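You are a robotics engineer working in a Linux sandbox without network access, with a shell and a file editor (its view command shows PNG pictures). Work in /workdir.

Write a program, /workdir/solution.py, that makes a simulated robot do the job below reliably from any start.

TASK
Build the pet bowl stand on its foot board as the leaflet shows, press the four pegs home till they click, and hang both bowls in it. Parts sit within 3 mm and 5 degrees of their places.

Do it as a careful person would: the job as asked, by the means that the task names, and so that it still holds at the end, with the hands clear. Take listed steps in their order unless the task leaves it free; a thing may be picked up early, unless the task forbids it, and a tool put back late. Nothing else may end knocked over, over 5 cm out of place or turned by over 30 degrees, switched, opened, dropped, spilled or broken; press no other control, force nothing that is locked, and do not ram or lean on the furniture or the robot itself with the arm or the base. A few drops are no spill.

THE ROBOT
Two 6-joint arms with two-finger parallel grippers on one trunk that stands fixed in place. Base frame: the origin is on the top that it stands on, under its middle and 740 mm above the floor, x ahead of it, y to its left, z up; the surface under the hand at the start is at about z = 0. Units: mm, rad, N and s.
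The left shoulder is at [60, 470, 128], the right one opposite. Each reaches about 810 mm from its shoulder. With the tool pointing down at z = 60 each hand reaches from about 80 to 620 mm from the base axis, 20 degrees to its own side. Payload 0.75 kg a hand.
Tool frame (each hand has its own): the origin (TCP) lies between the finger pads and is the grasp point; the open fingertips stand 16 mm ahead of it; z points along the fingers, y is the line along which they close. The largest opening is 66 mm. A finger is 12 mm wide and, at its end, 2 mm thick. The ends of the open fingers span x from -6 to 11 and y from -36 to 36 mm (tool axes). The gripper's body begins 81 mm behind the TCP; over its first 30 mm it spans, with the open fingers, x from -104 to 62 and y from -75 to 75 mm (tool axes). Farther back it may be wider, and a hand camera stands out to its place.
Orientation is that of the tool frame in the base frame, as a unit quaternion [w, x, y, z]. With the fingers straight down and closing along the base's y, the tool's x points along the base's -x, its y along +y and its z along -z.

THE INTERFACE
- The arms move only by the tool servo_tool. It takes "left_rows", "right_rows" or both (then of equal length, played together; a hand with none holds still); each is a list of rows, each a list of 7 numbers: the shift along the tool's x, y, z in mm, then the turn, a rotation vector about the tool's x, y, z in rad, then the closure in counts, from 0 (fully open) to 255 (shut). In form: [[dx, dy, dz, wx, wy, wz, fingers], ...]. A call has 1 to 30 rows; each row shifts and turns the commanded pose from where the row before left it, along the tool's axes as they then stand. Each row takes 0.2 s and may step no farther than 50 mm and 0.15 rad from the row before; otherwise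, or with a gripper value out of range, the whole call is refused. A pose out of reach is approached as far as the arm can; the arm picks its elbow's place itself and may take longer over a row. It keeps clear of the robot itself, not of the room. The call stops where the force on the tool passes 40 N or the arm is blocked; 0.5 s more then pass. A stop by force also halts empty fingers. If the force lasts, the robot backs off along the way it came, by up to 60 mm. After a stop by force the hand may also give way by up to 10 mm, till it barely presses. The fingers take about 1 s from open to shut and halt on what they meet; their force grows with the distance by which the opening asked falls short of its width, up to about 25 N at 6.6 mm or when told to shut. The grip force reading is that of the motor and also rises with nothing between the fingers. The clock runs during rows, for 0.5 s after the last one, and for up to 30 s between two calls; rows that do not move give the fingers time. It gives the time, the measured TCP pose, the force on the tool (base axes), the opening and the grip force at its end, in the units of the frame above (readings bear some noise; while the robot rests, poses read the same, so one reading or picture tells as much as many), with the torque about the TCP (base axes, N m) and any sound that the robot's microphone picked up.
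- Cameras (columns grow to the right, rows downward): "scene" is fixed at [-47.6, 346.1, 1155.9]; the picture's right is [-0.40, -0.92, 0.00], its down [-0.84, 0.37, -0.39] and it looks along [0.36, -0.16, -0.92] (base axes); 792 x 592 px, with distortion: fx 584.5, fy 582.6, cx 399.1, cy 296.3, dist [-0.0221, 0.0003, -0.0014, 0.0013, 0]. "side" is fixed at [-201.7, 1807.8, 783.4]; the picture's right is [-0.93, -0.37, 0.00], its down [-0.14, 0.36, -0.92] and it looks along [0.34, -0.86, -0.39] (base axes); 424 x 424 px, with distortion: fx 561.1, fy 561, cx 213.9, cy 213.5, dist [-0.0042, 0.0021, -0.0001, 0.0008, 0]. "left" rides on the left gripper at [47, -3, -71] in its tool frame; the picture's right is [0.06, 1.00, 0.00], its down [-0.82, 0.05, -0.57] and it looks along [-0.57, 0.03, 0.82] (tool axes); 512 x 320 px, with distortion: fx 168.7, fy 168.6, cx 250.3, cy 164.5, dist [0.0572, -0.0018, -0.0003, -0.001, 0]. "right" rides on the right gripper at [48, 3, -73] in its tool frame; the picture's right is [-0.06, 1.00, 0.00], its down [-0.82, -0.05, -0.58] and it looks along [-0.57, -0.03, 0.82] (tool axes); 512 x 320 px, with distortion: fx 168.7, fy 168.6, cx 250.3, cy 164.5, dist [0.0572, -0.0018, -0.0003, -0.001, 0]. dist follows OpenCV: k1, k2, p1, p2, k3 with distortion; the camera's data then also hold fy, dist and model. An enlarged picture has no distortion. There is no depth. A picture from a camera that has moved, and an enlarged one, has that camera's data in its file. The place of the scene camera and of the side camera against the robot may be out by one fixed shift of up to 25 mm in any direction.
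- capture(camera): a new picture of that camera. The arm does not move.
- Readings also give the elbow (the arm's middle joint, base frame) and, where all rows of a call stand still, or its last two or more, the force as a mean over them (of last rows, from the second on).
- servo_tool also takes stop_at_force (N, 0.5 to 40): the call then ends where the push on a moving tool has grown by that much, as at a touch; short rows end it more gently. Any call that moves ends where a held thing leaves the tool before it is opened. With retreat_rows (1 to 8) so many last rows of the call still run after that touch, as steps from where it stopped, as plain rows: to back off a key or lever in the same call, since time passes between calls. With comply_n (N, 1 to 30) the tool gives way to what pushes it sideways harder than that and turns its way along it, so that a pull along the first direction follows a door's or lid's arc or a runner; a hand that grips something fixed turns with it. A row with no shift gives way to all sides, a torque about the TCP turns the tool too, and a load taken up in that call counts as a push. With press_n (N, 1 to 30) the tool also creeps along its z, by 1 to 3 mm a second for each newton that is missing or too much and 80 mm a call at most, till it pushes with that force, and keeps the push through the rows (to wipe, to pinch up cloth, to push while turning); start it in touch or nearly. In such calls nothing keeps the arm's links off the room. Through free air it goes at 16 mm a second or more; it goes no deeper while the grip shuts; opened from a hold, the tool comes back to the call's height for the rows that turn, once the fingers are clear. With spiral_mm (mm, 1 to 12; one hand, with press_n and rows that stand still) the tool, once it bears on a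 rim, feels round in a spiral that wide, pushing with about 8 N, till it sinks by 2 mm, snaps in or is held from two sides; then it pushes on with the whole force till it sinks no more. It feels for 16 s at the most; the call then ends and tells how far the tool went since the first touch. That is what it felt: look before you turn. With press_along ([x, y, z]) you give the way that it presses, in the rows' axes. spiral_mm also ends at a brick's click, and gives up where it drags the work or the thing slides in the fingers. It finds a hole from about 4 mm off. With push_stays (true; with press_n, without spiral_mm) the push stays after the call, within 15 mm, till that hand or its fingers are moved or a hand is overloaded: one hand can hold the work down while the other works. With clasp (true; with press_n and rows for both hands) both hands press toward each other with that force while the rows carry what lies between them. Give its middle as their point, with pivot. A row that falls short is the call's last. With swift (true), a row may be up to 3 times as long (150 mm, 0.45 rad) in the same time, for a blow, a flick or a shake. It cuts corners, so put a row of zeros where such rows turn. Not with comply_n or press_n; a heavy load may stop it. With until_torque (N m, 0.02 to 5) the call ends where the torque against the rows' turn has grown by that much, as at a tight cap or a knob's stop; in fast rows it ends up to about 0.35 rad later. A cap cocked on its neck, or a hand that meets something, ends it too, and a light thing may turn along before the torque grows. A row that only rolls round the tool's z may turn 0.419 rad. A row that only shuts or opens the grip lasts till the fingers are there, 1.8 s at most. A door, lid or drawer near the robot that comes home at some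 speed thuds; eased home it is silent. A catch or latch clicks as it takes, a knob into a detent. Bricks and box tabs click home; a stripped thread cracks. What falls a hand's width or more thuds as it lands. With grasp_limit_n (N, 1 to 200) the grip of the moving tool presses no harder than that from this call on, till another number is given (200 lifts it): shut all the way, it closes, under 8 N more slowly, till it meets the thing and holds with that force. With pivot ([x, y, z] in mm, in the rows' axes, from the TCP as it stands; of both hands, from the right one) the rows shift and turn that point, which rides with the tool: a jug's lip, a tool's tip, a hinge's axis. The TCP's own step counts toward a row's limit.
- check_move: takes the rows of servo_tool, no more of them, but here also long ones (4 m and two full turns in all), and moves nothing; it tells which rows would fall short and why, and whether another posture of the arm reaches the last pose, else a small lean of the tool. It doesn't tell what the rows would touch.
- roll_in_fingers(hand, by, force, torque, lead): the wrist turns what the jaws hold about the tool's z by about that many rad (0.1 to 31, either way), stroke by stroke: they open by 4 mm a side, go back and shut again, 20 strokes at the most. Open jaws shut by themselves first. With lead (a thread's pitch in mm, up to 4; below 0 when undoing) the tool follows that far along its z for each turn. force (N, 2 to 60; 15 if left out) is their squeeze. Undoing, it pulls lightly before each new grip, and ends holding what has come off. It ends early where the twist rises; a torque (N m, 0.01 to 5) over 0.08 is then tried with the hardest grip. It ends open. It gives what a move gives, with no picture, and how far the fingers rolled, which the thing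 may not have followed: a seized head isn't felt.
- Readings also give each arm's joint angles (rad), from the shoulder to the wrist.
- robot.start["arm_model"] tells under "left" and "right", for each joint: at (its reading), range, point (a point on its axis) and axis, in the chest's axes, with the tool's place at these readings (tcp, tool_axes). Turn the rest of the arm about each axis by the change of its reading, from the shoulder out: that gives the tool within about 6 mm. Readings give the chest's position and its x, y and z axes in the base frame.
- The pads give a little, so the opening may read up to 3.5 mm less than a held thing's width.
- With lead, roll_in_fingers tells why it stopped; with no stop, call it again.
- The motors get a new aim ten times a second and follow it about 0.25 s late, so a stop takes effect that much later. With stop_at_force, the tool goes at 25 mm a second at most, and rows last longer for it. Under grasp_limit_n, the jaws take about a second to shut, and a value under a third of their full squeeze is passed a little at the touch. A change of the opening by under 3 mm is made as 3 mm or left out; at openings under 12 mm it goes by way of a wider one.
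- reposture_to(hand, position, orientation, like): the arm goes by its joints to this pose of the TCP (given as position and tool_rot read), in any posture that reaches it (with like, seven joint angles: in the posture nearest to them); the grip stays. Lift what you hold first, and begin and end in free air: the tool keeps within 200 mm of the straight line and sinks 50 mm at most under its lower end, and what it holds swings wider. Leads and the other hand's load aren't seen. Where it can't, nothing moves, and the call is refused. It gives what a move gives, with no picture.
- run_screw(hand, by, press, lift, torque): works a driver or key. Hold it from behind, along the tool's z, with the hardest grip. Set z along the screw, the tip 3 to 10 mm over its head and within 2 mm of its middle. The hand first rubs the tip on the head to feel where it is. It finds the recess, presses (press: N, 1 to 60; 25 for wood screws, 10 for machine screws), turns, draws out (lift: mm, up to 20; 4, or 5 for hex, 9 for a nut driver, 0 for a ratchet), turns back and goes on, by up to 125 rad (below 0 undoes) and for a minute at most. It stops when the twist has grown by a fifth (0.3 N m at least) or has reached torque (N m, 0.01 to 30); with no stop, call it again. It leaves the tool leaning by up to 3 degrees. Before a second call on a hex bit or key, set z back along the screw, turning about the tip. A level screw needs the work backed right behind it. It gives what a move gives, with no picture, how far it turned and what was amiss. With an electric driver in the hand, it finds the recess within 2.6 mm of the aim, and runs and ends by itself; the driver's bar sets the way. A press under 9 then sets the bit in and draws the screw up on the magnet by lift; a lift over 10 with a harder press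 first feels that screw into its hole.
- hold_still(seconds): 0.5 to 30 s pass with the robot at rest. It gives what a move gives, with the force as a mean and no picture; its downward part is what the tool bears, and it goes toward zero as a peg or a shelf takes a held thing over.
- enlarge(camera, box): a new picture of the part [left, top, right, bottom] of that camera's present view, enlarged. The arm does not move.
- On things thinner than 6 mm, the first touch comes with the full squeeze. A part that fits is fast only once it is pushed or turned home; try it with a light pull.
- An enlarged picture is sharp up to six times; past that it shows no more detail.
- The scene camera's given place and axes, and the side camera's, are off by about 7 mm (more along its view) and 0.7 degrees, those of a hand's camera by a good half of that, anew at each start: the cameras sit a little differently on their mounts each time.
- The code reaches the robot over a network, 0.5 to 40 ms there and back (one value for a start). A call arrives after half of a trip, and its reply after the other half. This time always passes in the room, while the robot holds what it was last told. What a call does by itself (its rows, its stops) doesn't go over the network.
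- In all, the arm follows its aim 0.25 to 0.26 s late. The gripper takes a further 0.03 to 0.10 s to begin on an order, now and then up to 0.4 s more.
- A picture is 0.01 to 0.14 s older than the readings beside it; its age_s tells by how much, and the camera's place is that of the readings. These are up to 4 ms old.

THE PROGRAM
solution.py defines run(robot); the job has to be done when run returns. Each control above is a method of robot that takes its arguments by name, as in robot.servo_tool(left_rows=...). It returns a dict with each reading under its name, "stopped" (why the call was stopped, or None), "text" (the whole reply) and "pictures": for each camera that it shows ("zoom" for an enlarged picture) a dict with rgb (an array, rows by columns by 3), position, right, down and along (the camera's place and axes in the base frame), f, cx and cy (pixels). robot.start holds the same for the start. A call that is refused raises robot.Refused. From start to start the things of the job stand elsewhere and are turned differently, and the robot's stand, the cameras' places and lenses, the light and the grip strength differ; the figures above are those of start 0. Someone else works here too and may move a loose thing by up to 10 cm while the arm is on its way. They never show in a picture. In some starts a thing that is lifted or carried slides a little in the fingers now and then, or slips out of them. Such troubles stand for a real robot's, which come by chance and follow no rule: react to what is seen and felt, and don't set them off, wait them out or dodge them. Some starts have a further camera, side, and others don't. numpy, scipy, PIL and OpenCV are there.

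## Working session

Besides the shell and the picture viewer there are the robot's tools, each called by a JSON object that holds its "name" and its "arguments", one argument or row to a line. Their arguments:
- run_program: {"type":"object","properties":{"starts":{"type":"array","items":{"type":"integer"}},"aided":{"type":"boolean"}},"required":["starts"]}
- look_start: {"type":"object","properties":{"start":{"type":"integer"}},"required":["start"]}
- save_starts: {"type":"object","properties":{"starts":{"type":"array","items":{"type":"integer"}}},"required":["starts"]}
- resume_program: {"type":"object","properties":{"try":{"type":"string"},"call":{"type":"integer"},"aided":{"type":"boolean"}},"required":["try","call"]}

Start 0 reads:
t: 0.0
left_position: [277.6, 220.9, 300.7]
left_tool_rot: [-0.002, 0.0, 1.0, 0.005]
left_contact_force: [-0.1, 0.0, 0.7]
left_moment: [0.02, 0.03, -0.03]
left_gripper_width: 65.9
left_grip_force: 0.1
left_joint angles: [0.853, -0.061, 0.0, 1.4, -0.002, 1.813, 0.852]
left_elbow: [87.0, 439.1, 431.0]
right_position: [352.1, -38.6, 220.4]
right_tool_rot: [-0.002, -0.001, 1.0, -0.003]
right_contact_force: [1.1, 1.5, 0.5]
right_moment: [-0.02, -0.03, -0.02]
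right_gripper_width: 65.9
right_grip_force: 0.1
right_joint angles: [0.976, 0.71, 0.0, 0.51, 0.0, 1.93, 0.974]
right_elbow: [195.1, -271.0, 317.2]
chest position: [0.0, 0.1, 128.0]
chest axes: [[1.0, 0.0004, 0.0], [-0.0004, 1.0, 0.0], [0.0, 0.0, 1.0]]
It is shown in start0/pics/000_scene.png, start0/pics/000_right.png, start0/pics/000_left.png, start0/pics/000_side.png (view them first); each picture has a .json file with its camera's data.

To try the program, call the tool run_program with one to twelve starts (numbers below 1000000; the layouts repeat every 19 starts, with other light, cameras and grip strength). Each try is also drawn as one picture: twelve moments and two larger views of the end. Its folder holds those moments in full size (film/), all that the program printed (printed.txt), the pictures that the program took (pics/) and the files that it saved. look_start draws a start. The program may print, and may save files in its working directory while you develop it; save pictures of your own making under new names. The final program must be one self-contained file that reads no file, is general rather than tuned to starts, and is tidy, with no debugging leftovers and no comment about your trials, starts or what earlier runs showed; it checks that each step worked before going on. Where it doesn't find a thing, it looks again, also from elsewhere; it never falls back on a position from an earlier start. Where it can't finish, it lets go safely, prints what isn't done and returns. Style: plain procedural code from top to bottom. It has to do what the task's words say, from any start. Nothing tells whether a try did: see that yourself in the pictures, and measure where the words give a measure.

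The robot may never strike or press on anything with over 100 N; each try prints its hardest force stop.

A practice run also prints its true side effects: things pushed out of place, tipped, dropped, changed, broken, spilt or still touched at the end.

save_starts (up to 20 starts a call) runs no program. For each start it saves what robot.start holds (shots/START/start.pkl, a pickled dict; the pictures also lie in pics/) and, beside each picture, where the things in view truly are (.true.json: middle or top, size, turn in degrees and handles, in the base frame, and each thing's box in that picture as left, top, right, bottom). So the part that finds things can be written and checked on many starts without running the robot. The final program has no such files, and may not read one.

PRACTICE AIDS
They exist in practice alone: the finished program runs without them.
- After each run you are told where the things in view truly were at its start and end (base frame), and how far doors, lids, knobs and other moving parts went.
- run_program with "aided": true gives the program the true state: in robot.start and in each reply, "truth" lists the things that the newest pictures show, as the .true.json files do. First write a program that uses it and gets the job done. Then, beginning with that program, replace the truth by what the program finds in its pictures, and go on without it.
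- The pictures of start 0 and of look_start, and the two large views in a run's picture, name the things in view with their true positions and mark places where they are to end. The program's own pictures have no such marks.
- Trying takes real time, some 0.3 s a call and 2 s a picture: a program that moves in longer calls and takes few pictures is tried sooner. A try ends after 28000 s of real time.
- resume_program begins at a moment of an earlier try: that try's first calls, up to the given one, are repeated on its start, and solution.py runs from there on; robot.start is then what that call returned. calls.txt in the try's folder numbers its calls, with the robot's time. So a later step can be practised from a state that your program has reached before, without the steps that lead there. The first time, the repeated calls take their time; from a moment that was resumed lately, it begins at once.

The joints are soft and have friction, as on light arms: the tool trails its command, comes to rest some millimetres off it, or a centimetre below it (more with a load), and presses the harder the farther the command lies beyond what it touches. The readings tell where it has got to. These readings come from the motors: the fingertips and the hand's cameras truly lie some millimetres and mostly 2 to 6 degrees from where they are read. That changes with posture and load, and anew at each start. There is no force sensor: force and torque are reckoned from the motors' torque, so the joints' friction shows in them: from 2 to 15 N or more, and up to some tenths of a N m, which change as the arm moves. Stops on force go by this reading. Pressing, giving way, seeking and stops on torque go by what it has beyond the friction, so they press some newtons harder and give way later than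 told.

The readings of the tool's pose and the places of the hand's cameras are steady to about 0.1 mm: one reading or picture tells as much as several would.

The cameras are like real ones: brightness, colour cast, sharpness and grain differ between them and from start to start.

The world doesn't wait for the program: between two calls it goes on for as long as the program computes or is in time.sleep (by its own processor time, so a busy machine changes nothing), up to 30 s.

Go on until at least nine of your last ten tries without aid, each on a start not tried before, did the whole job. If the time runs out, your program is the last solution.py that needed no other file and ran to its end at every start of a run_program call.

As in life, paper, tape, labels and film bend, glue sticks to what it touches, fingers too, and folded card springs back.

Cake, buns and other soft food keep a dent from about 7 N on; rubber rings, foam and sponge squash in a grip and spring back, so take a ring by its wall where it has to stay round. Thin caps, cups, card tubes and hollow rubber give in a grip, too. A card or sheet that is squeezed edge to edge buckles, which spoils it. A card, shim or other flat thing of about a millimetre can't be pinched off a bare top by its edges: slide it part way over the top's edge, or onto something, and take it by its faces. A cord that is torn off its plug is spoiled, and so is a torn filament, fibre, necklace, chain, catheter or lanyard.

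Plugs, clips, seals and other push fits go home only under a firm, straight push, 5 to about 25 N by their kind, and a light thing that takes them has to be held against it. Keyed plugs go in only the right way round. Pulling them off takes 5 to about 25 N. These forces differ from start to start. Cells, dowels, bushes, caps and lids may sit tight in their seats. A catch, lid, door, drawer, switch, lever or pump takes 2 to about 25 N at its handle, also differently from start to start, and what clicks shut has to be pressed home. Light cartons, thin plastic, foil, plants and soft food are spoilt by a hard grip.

```bash
cd /workdir; ls -laR . | head -50; nproc; free -g; python3 -c "import cv2, scipy, numpy; print(cv2.__version__, scipy.__version__, numpy.__version__)"
```

```text
.:
total 16
drwxr-xr-x  4 agent agent 4096 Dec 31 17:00 .
drwxr-xr-x 22 root  root  4096 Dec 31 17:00 ..
drwxr-xr-x  2 agent agent 4096 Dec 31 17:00 pics
drwxr-xr-x  3 agent agent 4096 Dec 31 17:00 start0

./pics:
total 8
drwxr-xr-x 2 agent agent 4096 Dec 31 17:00 .
drwxr-xr-x 4 agent agent 4096 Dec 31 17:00 ..

./start0:
total 12
drwxr-xr-x 3 agent agent 4096 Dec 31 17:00 .
drwxr-xr-x 4 agent agent 4096 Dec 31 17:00 ..
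drwxr-xr-x 2 agent agent 4096 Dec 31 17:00 pics

./start0/pics:
total 1444
drwxr-xr-x 2 agent agent   4096 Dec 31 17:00 .
drwxr-xr-x 3 agent agent   4096 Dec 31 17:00 ..
-rw-r--r-- 1 agent agent    273 Jan  1  1970 000_left.json
-rw-r--r-- 1 agent agent 241200 Jan  1  1970 000_left.png
-rw-r--r-- 1 agent agent    275 Jan  1  1970 000_right.json
-rw-r--r-- 1 agent agent 212505 Jan  1  1970 000_right.png
-rw-r--r-- 1 agent agent    274 Jan  1  1970 000_scene.json
-rw-r--r-- 1 agent agent 760743 Jan  1  1970 000_scene.png
-rw-r--r-- 1 agent agent    277 Jan  1  1970 000_side.json
-rw-r--r-- 1 agent agent 236343 Jan  1  1970 000_side.png
2
               total        used        free      shared  buff/cache   available
Mem:               3           0           3           0           0           3
Swap:              0           0           0
4.12.0 1.16.1 2.3.5
```

View /workdir/start0/pics/000_scene.png

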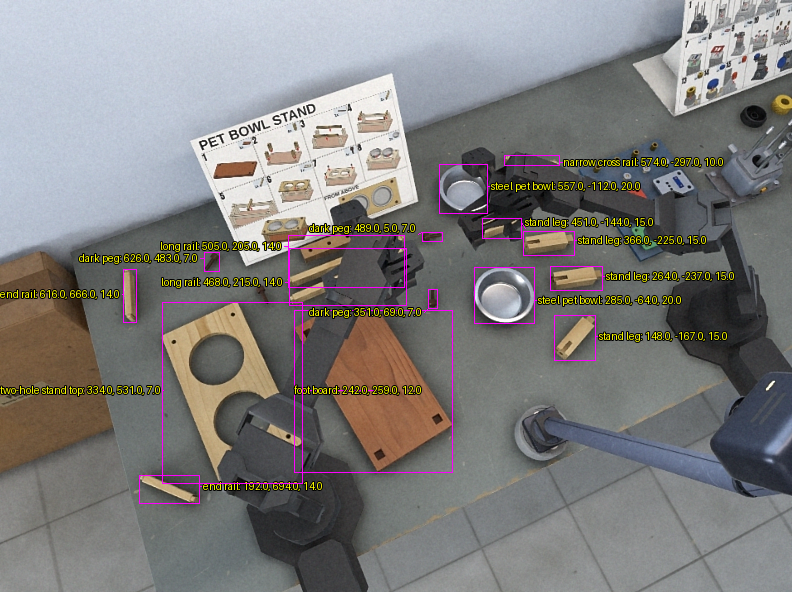

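View /workdir/start0/pics/000_right.png

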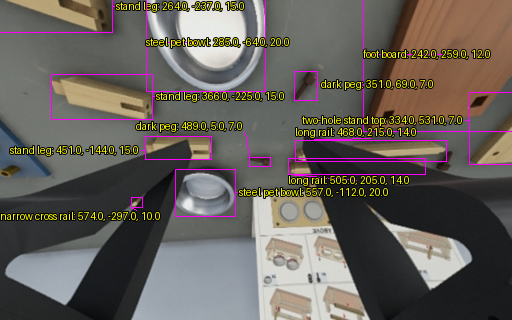

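View /workdir/start0/pics/000_left.png

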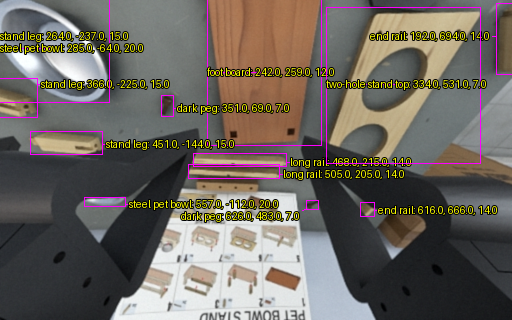

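View /workdir/start0/pics/000_side.png

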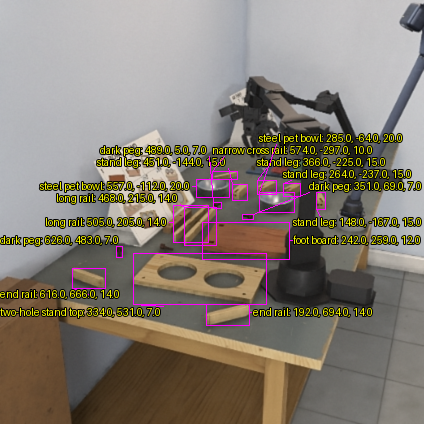

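{"name": "save_starts", "arguments": {
  "starts": [0,1,2,3,4,5,6,7,8,9,10,11,12,13,14,15,16,17,18]
}}

```text
shots/0: start.pkl, pics/000_scene.true.json, pics/000_right.true.json, pics/000_left.true.json, pics/000_side.true.json
shots/1: start.pkl, pics/000_scene.true.json, pics/000_right.true.json, pics/000_left.true.json, pics/000_side.true.json
shots/2: start.pkl, pics/000_scene.true.json, pics/000_right.true.json, pics/000_left.true.json, pics/000_side.true.json
shots/3: start.pkl, pics/000_scene.true.json, pics/000_right.true.json, pics/000_left.true.json, pics/000_side.true.json
shots/4: start.pkl, pics/000_scene.true.json, pics/000_right.true.json, pics/000_left.true.json, pics/000_side.true.json
shots/5: start.pkl, pics/000_scene.true.json, pics/000_right.true.json, pics/000_left.true.json, pics/000_side.true.json
shots/6: start.pkl, pics/000_scene.true.json, pics/000_right.true.json, pics/000_left.true.json, pics/000_side.true.json
shots/7: start.pkl, pics/000_scene.true.json, pics/000_right.true.json, pics/000_left.true.json, pics/000_side.true.json
shots/8: start.pkl, pics/000_scene.true.json, pics/000_right.true.json, pics/000_left.true.json, pics/000_side.true.json
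shots/9: start.pkl, pics/000_scene.true.json, pics/000_right.true.json, pics/000_left.true.json, pics/000_side.true.json
shots/10: start.pkl, pics/000_scene.true.json, pics/000_right.true.json, pics/000_left.true.json, pics/000_side.true.json
shots/11: start.pkl, pics/000_scene.true.json, pics/000_right.true.json, pics/000_left.true.json, pics/000_side.true.json
shots/12: start.pkl, pics/000_scene.true.json, pics/000_right.true.json, pics/000_left.true.json, pics/000_side.true.json
shots/13: start.pkl, pics/000_scene.true.json, pics/000_right.true.json, pics/000_left.true.json, pics/000_side.true.json
shots/14: start.pkl, pics/000_scene.true.json, pics/000_right.true.json, pics/000_left.true.json, pics/000_side.true.json
shots/15: start.pkl, pics/000_scene.true.json, pics/000_right.true.json, pics/000_left.true.json, pics/000_side.true.json
shots/16: start.pkl, pics/000_scene.true.json, pics/000_right.true.json, pics/000_left.true.json, pics/000_side.true.json
shots/17: start.pkl, pics/000_scene.true.json, pics/000_right.true.json, pics/000_left.true.json, pics/000_side.true.json
shots/18: start.pkl, pics/000_scene.true.json, pics/000_right.true.json, pics/000_left.true.json, pics/000_side.true.json
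```

```bash
cd /workdir; cat start0/pics/*.json; ls -R shots | head -40
```

```text
{"position": [230.9, 216.7, 372.1], "right": [-0.0591, 0.9982, 0.0099], "down": [0.8202, 0.0428, 0.5704], "along": [0.569, 0.0418, -0.8213], "f": 168.7, "cx": 250.3, "cy": 164.5, "fy": 168.6, "dist": [0.0572, -0.0018, -0.0003, -0.001, 0], "model": "radial", "age_s": 0.037}{"position": [304.0, -34.6, 291.8], "right": [0.0591, 0.9983, -0.0064], "down": [0.8189, -0.0448, 0.5721], "along": [0.5708, -0.039, -0.8202], "f": 168.7, "cx": 250.3, "cy": 164.5, "fy": 168.6, "dist": [0.0572, -0.0018, -0.0003, -0.001, 0], "model": "radial", "age_s": 0.024}{"position": [-47.6, 346.1, 1155.9], "right": [-0.402, -0.9156, 0.0], "down": [-0.844, 0.3706, -0.3878], "along": [0.3551, -0.1559, -0.9217], "f": 584.5, "cx": 399.1, "cy": 296.3, "fy": 582.6, "dist": [-0.0221, 0.0003, -0.0014, 0.0013, 0], "model": "radial", "age_s": 0.046}{"position": [-201.7, 1807.8, 783.4], "right": [-0.9304, -0.3666, 0.0], "down": [-0.1421, 0.3606, -0.9218], "along": [0.3379, -0.8577, -0.3876], "f": 561.1, "cx": 213.9, "cy": 213.5, "fy": 561.0, "dist": [-0.0042, 0.0021, -0.0001, 0.0008, 0], "model": "radial", "age_s": 0.039}shots:
0
1
10
11
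12
13
14
15
16
17
18
2
3
4
5
6
7
8
9

shots/0:
pics
start.pkl

shots/0/pics:
000_left.json
000_left.png
000_left.true.json
000_right.json
000_right.png
000_right.true.json
000_scene.json
000_scene.png
000_scene.true.json
000_side.json
000_side.png
000_side.true.json

shots/1:
```

```bash
cd /workdir; cat shots/0/pics/000_scene.true.json; echo; python3 -c "
import pickle
d=pickle.load(open('shots/0/start.pkl','rb'))
for k,v in d.items():
    if k=='pictures':
        for c,p in v.items(): print(c,{a:(b if a!='rgb' else b.shape) for a,b in p.items()})
    else: print(k,repr(v))
"
```

```text
{"time_s": 0.0, "things": [{"name": "foot board", "centre": [242.0, 259.0, 12.0], "size": [340.0, 170.0, 24.0], "yaw": 8.0, "tilt": 0, "foot_top_z": [0.0, 24.0], "box": [294, 310, 452, 472]}, {"name": "stand leg", "centre": [148.0, -167.0, 15.0], "size": [30.0, 30.0, 107.0], "yaw": -148.0, "tilt": 90, "foot_top_z": [0.0, 30.0], "box": [554, 315, 595, 360]}, {"name": "stand leg", "centre": [264.0, -237.0, 15.0], "size": [30.0, 30.0, 107.0], "yaw": 175.0, "tilt": 90, "foot_top_z": [0.0, 30.0], "box": [550, 266, 602, 290]}, {"name": "stand leg", "centre": [366.0, -225.0, 15.0], "size": [30.0, 30.0, 107.0], "yaw": 175.0, "tilt": 90, "foot_top_z": [0.0, 30.0], "box": [523, 231, 574, 255]}, {"name": "stand leg", "centre": [451.0, -144.0, 15.0], "size": [30.0, 30.0, 107.0], "yaw": -173.0, "tilt": 90, "foot_top_z": [0.0, 30.0], "box": [482, 218, 521, 238]}, {"name": "long rail", "centre": [468.0, 215.0, 14.0], "size": [273.0, 14.0, 28.0], "yaw": -88.0, "tilt": 0, "foot_top_z": [0.0, 28.0], "box": [289, 248, 406, 305]}, {"name": "end rail", "centre": [192.0, 694.0, 14.0], "size": [115.0, 14.0, 28.0], "yaw": -135.0, "tilt": 0, "foot_top_z": [0.0, 28.0], "box": [139, 475, 199, 503]}, {"name": "long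 rail", "centre": [505.0, 205.0, 14.0], "size": [273.0, 14.0, 28.0], "yaw": -90.0, "tilt": 0, "foot_top_z": [0.0, 28.0], "box": [288, 235, 404, 287]}, {"name": "end rail", "centre": [616.0, 666.0, 14.0], "size": [115.0, 14.0, 28.0], "yaw": -11.0, "tilt": 0, "foot_top_z": [0.0, 28.0], "box": [123, 269, 136, 322]}, {"name": "narrow cross rail", "centre": [574.0, -297.0, 10.0], "size": [127.0, 14.0, 20.0], "yaw": -122.0, "tilt": 0, "foot_top_z": [0.0, 20.0], "box": [504, 155, 559, 165]}, {"name": "two-hole stand top", "centre": [334.0, 531.0, 7.0], "size": [340.0, 170.0, 14.0], "yaw": 4.0, "tilt": 0, "foot_top_z": [0.0, 14.0], "box": [162, 302, 302, 483]}, {"name": "steel pet bowl", "centre": [285.0, -64.0, 20.0], "size": [127.0, 127.0, 41.0], "yaw": 17.0, "tilt": 0, "foot_top_z": [0.0, 41.0], "box": [474, 267, 534, 323]}, {"name": "steel pet bowl", "centre": [557.0, -112.0, 20.0], "size": [127.0, 127.0, 41.0], "yaw": -99.0, "tilt": 0, "foot_top_z": [0.0, 41.0], "box": [439, 164, 487, 213]}, {"name": "dark peg", "centre": [626.0, 483.0, 7.0], "size": [18.0, 18.0, 42.0], "yaw": 62.0, "tilt": 80, "foot_top_z": [-7.0, 22.0], "box": [204, 252, 219, 271]}, {"name": "dark peg", "centre": [351.0, 69.0, 7.0], "size": [18.0, 18.0, 42.0], "yaw": 24.0, "tilt": 80, "foot_top_z": [-7.0, 21.0], "box": [428, 289, 437, 308]}, {"name": "dark peg", "centre": [489.0, 5.0, 7.0], "size": [18.0, 18.0, 42.0], "yaw": -50.0, "tilt": 80, "foot_top_z": [-7.0, 21.0], "box": [422, 232, 442, 241]}]}
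stopped None
text 't: 0.0\nleft_position: [277.6, 220.9, 300.7]\nleft_tool_rot: [-0.002, 0.0, 1.0, 0.005]\nleft_contact_force: [-0.1, 0.0, 0.7]\nleft_moment: [0.02, 0.03, -0.03]\nleft_gripper_width: 65.9\nleft_grip_force: 0.1\nleft_joint angles: [0.853, -0.061, 0.0, 1.4, -0.002, 1.813, 0.852]\nleft_elbow: [87.0, 439.1, 431.0]\nright_position: [352.1, -38.6, 220.4]\nright_tool_rot: [-0.002, -0.001, 1.0, -0.003]\nright_contact_force: [1.1, 1.5, 0.5]\nright_moment: [-0.02, -0.03, -0.02]\nright_gripper_width: 65.9\nright_grip_force: 0.1\nright_joint angles: [0.976, 0.71, 0.0, 0.51, 0.0, 1.93, 0.974]\nright_elbow: [195.1, -271.0, 317.2]\nchest position: [0.0, 0.1, 128.0]\nchest axes: [[1.0, 0.0004, 0.0], [-0.0004, 1.0, 0.0], [0.0, 0.0, 1.0]]'
t 0.0
left_position [277.6, 220.9, 300.7]
left_tool_rot [-0.002, 0.0, 1.0, 0.005]
left_contact_force [-0.1, 0.0, 0.7]
left_moment [0.02, 0.03, -0.03]
left_gripper_width 65.9
left_grip_force 0.1
left_joint angles [0.853, -0.061, 0.0, 1.4, -0.002, 1.813, 0.852]
left_elbow [87.0, 439.1, 431.0]
right_position [352.1, -38.6, 220.4]
right_tool_rot [-0.002, -0.001, 1.0, -0.003]
right_contact_force [1.1, 1.5, 0.5]
right_moment [-0.02, -0.03, -0.02]
right_gripper_width 65.9
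right_grip_force 0.1
right_joint angles [0.976, 0.71, 0.0, 0.51, 0.0, 1.93, 0.974]
right_elbow [195.1, -271.0, 317.2]
chest position [0.0, 0.1, 128.0]
chest axes [[1.0, 0.0004, 0.0], [-0.0004, 1.0, 0.0], [0.0, 0.0, 1.0]]
scene {'position': array([ -47.6,  346.1, 1155.9]), 'right': array([-0.402 , -0.9156,  0.    ]), 'down': array([-0.844 ,  0.3706, -0.3878]), 'along': array([ 0.3551, -0.1559, -0.9217]), 'f': 584.5, 'cx': 399.1, 'cy': 296.3, 'fy': 582.6, 'dist': array([-0.0221,  0.0003, -0.0014,  0.0013,  0.    ]), 'model': 'radial', 'age_s': 0.046, 'rgb': (592, 792, 3)}
right {'position': array([304. , -34.6, 291.8]), 'right': array([ 0.0591,  0.9983, -0.0064]), 'down': array([ 0.8189, -0.0448,  0.5721]), 'along': array([ 0.5708, -0.039 , -0.8202]), 'f': 168.7, 'cx': 250.3, 'cy': 164.5, 'fy': 168.6, 'dist': array([ 0.0572, -0.0018, -0.0003, -0.001 ,  0.    ]), 'model': 'radial', 'age_s': 0.024, 'rgb': (320, 512, 3)}
left {'position': array([230.9, 216.7, 372.1]), 'right': array([-0.0591,  0.9982,  0.0099]), 'down': array([0.8202, 0.0428, 0.5704]), 'along': array([ 0.569 ,  0.0418, -0.8213]), 'f': 168.7, 'cx': 250.3, 'cy': 164.5, 'fy': 168.6, 'dist': array([ 0.0572, -0.0018, -0.0003, -0.001 ,  0.    ]), 'model': 'radial', 'age_s': 0.037, 'rgb': (320, 512, 3)}
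side {'position': array([-201.7, 1807.8,  783.4]), 'right': array([-0.9304, -0.3666,  0.    ]), 'down': array([-0.1421,  0.3606, -0.9218]), 'along': array([ 0.3379, -0.8577, -0.3876]), 'f': 561.1, 'cx': 213.9, 'cy': 213.5, 'fy': 561.0, 'dist': array([-0.0042,  0.0021, -0.0001,  0.0008,  0.    ]), 'model': 'radial', 'age_s': 0.039, 'rgb': (424, 424, 3)}
arm_model {'left': {'at': [0.85364, -0.06109, 0.0, 1.39923, -0.00122, 1.81392, 0.85172], 'range': [[-3.05433, 3.05433], [-1.81514, 1.22173], [0.0, 0.0], [0.03491, 3.10669], [-3.05433, 3.05433], [-1.8326, 2.19911], [-3.05433, 3.05433]], 'point': [[60.0, 470.0, -48.0], [60.0, 470.0, 0.0], [60.0, 470.0, 0.0], [87.0, 439.0, 303.1], [214.9, 292.4, 349.2], [278.9, 219.0, 372.3], [278.2, 219.9, 267.6]], 'axis': [[0.0, 0.0, -1.0], [0.7537, 0.6573, 0.0], [0.0, 0.0, 0.0], [0.7537, 0.6573, 0.0], [-0.6395, 0.7334, -0.2306], [0.7535, 0.6575, 0.0011], [0.006, -0.0086, 0.9999]], 'slides': [False, False, False, False, False, False, False], 'tcp': [277.7, 220.7, 172.6], 'tool_axes': [[-1.0, 0.0008, 0.0052], [0.0008, 1.0, 0.0086], [-0.0052, 0.0086, -0.9999]]}, 'right': {'at': [0.97581, 0.71017, 0.0, 0.50894, -0.0007, 1.93016, 0.97407], 'range': [[-3.05433, 3.05433], [-1.81514, 1.22173], [0.0, 0.0], [0.03491, 3.10669], [-3.05433, 3.05433], [-1.8326, 2.19911], [-3.05433, 3.05433]], 'point': [[60.0, -470.0, -48.0], [60.0, -470.0, 0.0], [60.0, -470.0, 0.0], [194.9, -270.6, 188.7], [300.2, -115.1, 257.6], [352.8, -37.4, 292.0], [352.4, -38.1, 187.3]], 'axis': [[0.0, 0.0, 1.0], [-0.8281, 0.5605, 0.0], [0.0, 0.0, 0.0], [-0.8281, 0.5605, 0.0], [0.5262, 0.7775, 0.3445], [-0.828, 0.5607, -0.0007], [-0.0037, -0.0068, -1.0]], 'slides': [False, False, False, False, False, False, False], 'tcp': [352.1, -38.7, 92.3], 'tool_axes': [[-1.0, -0.0007, 0.003],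 [-0.0008, 1.0, -0.0068], [-0.0029, -0.0068, -1.0]]}}
```

View /workdir/shots/0/pics/000_scene.png

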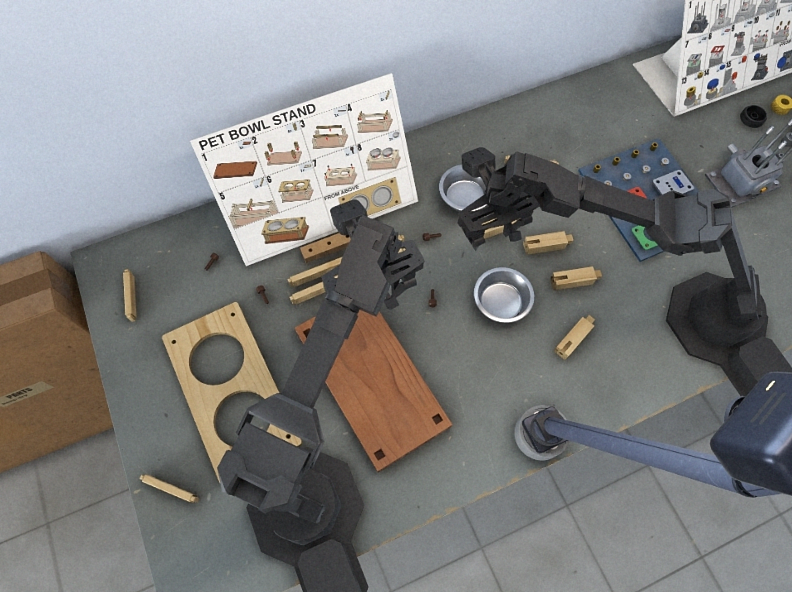

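```bash
cd /workdir; mkdir -p tmp; python3 -c "
from PIL import Image
for k in range(0,19,4):
    M=Image.new('RGB',(792*2,592*2))
    for j in range(4):
        if k+j<19: M.paste(Image.open(f'shots/{k+j}/pics/000_scene.png'),((j%2)*792,(j//2)*592))
    M.save(f'tmp/ov{k}.png')
import json,pickle
for s in range(19):
    d=pickle.load(open(f'shots/{s}/start.pkl','rb'))
    print(s,d['pictures']['scene']['position'],d['pictures']['scene']['along'],d['pictures']['scene']['rgb'].shape,d['pictures']['scene']['f'],list(d['pictures']),d['left_position'],d['right_position'],d['chest position'], d['arm_model']['left']['point'][1])
"
```

```text
0 [ -47.6  346.1 1155.9] [ 0.3551 -0.1559 -0.9217] (592, 792, 3) 584.5 ['scene', 'right', 'left', 'side'] [277.6, 220.9, 300.7] [352.1, -38.6, 220.4] [0.0, 0.1, 128.0] [60.0, 470.0, 0.0]
1 [-239.8   30.8 1406.2] [ 0.4321 -0.0464 -0.9006] (592, 792, 3) 771.3 ['scene', 'right', 'left', 'side'] [290.7, -1.0, 217.0] [342.6, -364.1, 251.5] [-0.0, -0.1, 128.0] [60.0, 470.0, 0.0]
2 [ 418.  -310.6 1452.2] [-0.0627  0.2318 -0.9707] (592, 792, 3) 658.4 ['scene', 'right', 'left', 'side'] [327.4, 135.2, 217.4] [337.3, -107.9, 217.1] [-0.0, 0.1, 128.0] [60.0, 470.0, 0.0]
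3 [-134.1 -153.1 1428. ] [ 0.3204  0.0761 -0.9442] (592, 792, 3) 771.3 ['scene', 'right', 'left', 'side'] [289.6, 22.9, 216.5] [396.2, -336.8, 246.3] [0.0, 0.1, 127.8] [60.0, 470.0, 0.0]
4 [ -21.6   58.6 1495.7] [ 0.2931 -0.053  -0.9546] (592, 792, 3) 771.3 ['scene', 'right', 'left', 'side'] [350.2, 55.1, 217.2] [300.7, -290.4, 294.3] [-0.1, -0.2, 127.8] [60.0, 470.0, 0.0]
5 [ -65.4  278.3 1397.9] [ 0.358  -0.1699 -0.9181] (592, 792, 3) 771.3 ['scene', 'right', 'left', 'side'] [332.7, 121.9, 217.5] [335.9, -111.9, 217.4] [-0.0, 0.0, 128.1] [60.0, 470.0, 0.0]
6 [ 227.5  194.1 1508.3] [ 0.0603 -0.0981 -0.9933] (592, 792, 3) 634.1 ['scene', 'right', 'left', 'side'] [327.1, 136.1, 258.9] [329.3, -130.3, 218.9] [-0.1, -0.2, 128.0] [60.0, 470.0, 0.0]
7 [  41.   472.1 1093.9] [ 0.2177 -0.2974 -0.9296] (592, 792, 3) 501.7 ['scene', 'right', 'left', 'side'] [287.2, 337.8, 300.3] [351.7, -41.3, 217.1] [-0.0, -0.2, 128.2] [60.0, 470.0, 0.0]
8 [ -16.7  193.8 1122.1] [ 0.371  -0.0242 -0.9283] (592, 792, 3) 643.9 ['scene', 'right', 'left', 'side'] [309.5, 172.6, 280.3] [337.7, -107.3, 216.8] [-0.1, 0.1, 128.0] [60.0, 470.0, 0.0]
9 [ 259.6  346.9 1515.7] [-0.032  -0.1276 -0.9913] (592, 792, 3) 612.2 ['scene', 'right', 'left', 'side'] [372.5, 190.7, 219.0] [336.0, -111.2, 218.1] [-0.0, -0.0, 127.9] [60.0, 470.0, 0.0]
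10 [ -14.9  174.1 1140.9] [ 0.3807 -0.1481 -0.9128] (592, 792, 3) 636.5 ['scene', 'right', 'left', 'side'] [324.8, 141.1, 218.1] [312.8, -166.9, 280.5] [-0.1, 0.1, 128.1] [60.0, 470.0, 0.0]
11 [  66.2  252.4 1148.3] [ 0.1961 -0.2696 -0.9428] (592, 792, 3) 473.5 ['scene', 'right', 'left', 'side'] [350.1, 57.7, 216.9] [341.6, -349.6, 251.0] [0.1, 0.1, 128.0] [60.0, 470.0, 0.0]
12 [ 488.6   16.3 1488.8] [-0.0612  0.0109 -0.9981] (592, 792, 3) 762.7 ['scene', 'right', 'left', 'side'] [375.7, 184.6, 218.1] [370.6, -193.7, 218.6] [-0.1, -0.0, 127.9] [60.0, 470.0, 0.0]
13 [ 591.9  -42.2 1144.2] [-0.2652  0.0092 -0.9642] (592, 792, 3) 652.2 ['scene', 'right', 'left', 'side'] [332.3, 122.6, 217.5] [351.1, -227.6, 218.4] [-0.1, 0.2, 128.1] [60.0, 470.0, 0.0]
14 [ 615.5  411.4 1518.3] [-0.1544 -0.1889 -0.9698] (592, 792, 3) 653.5 ['scene', 'right', 'left', 'side'] [340.8, 97.8, 237.4] [317.1, -158.7, 218.4] [0.1, 0.1, 128.1] [60.0, 470.0, 0.0]
15 [ 352.5 -218.4 1490.6] [-0.0539  0.1621 -0.9853] (592, 792, 3) 656.7 ['scene', 'right', 'left', 'side'] [279.9, 76.3, 276.4] [335.1, -250.2, 250.8] [-0.2, -0.2, 128.1] [60.0, 470.0, 0.0]
16 [ 590.1   91.  1174.7] [-0.2571 -0.0386 -0.9656] (592, 792, 3) 623.7 ['scene', 'right', 'left', 'side'] [342.1, 92.6, 217.2] [324.7, -140.9, 217.3] [-0.1, 0.0, 128.0] [60.0, 470.0, 0.0]
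17 [ 450.2 -152.4 1477.5] [-0.0798  0.0951 -0.9923] (592, 792, 3) 724.7 ['scene', 'right', 'left', 'side'] [330.1, 128.7, 217.4] [377.2, -180.4, 217.5] [-0.0, 0.1, 128.0] [60.0, 470.0, 0.0]
18 [  69.7   94.8 1160.3] [ 0.2108  0.0149 -0.9774] (592, 792, 3) 642.8 ['scene', 'right', 'left', 'side'] [320.7, 150.9, 218.6] [340.0, -98.4, 218.5] [0.1, 0.1, 128.2] [60.0, 470.0, 0.0]
```

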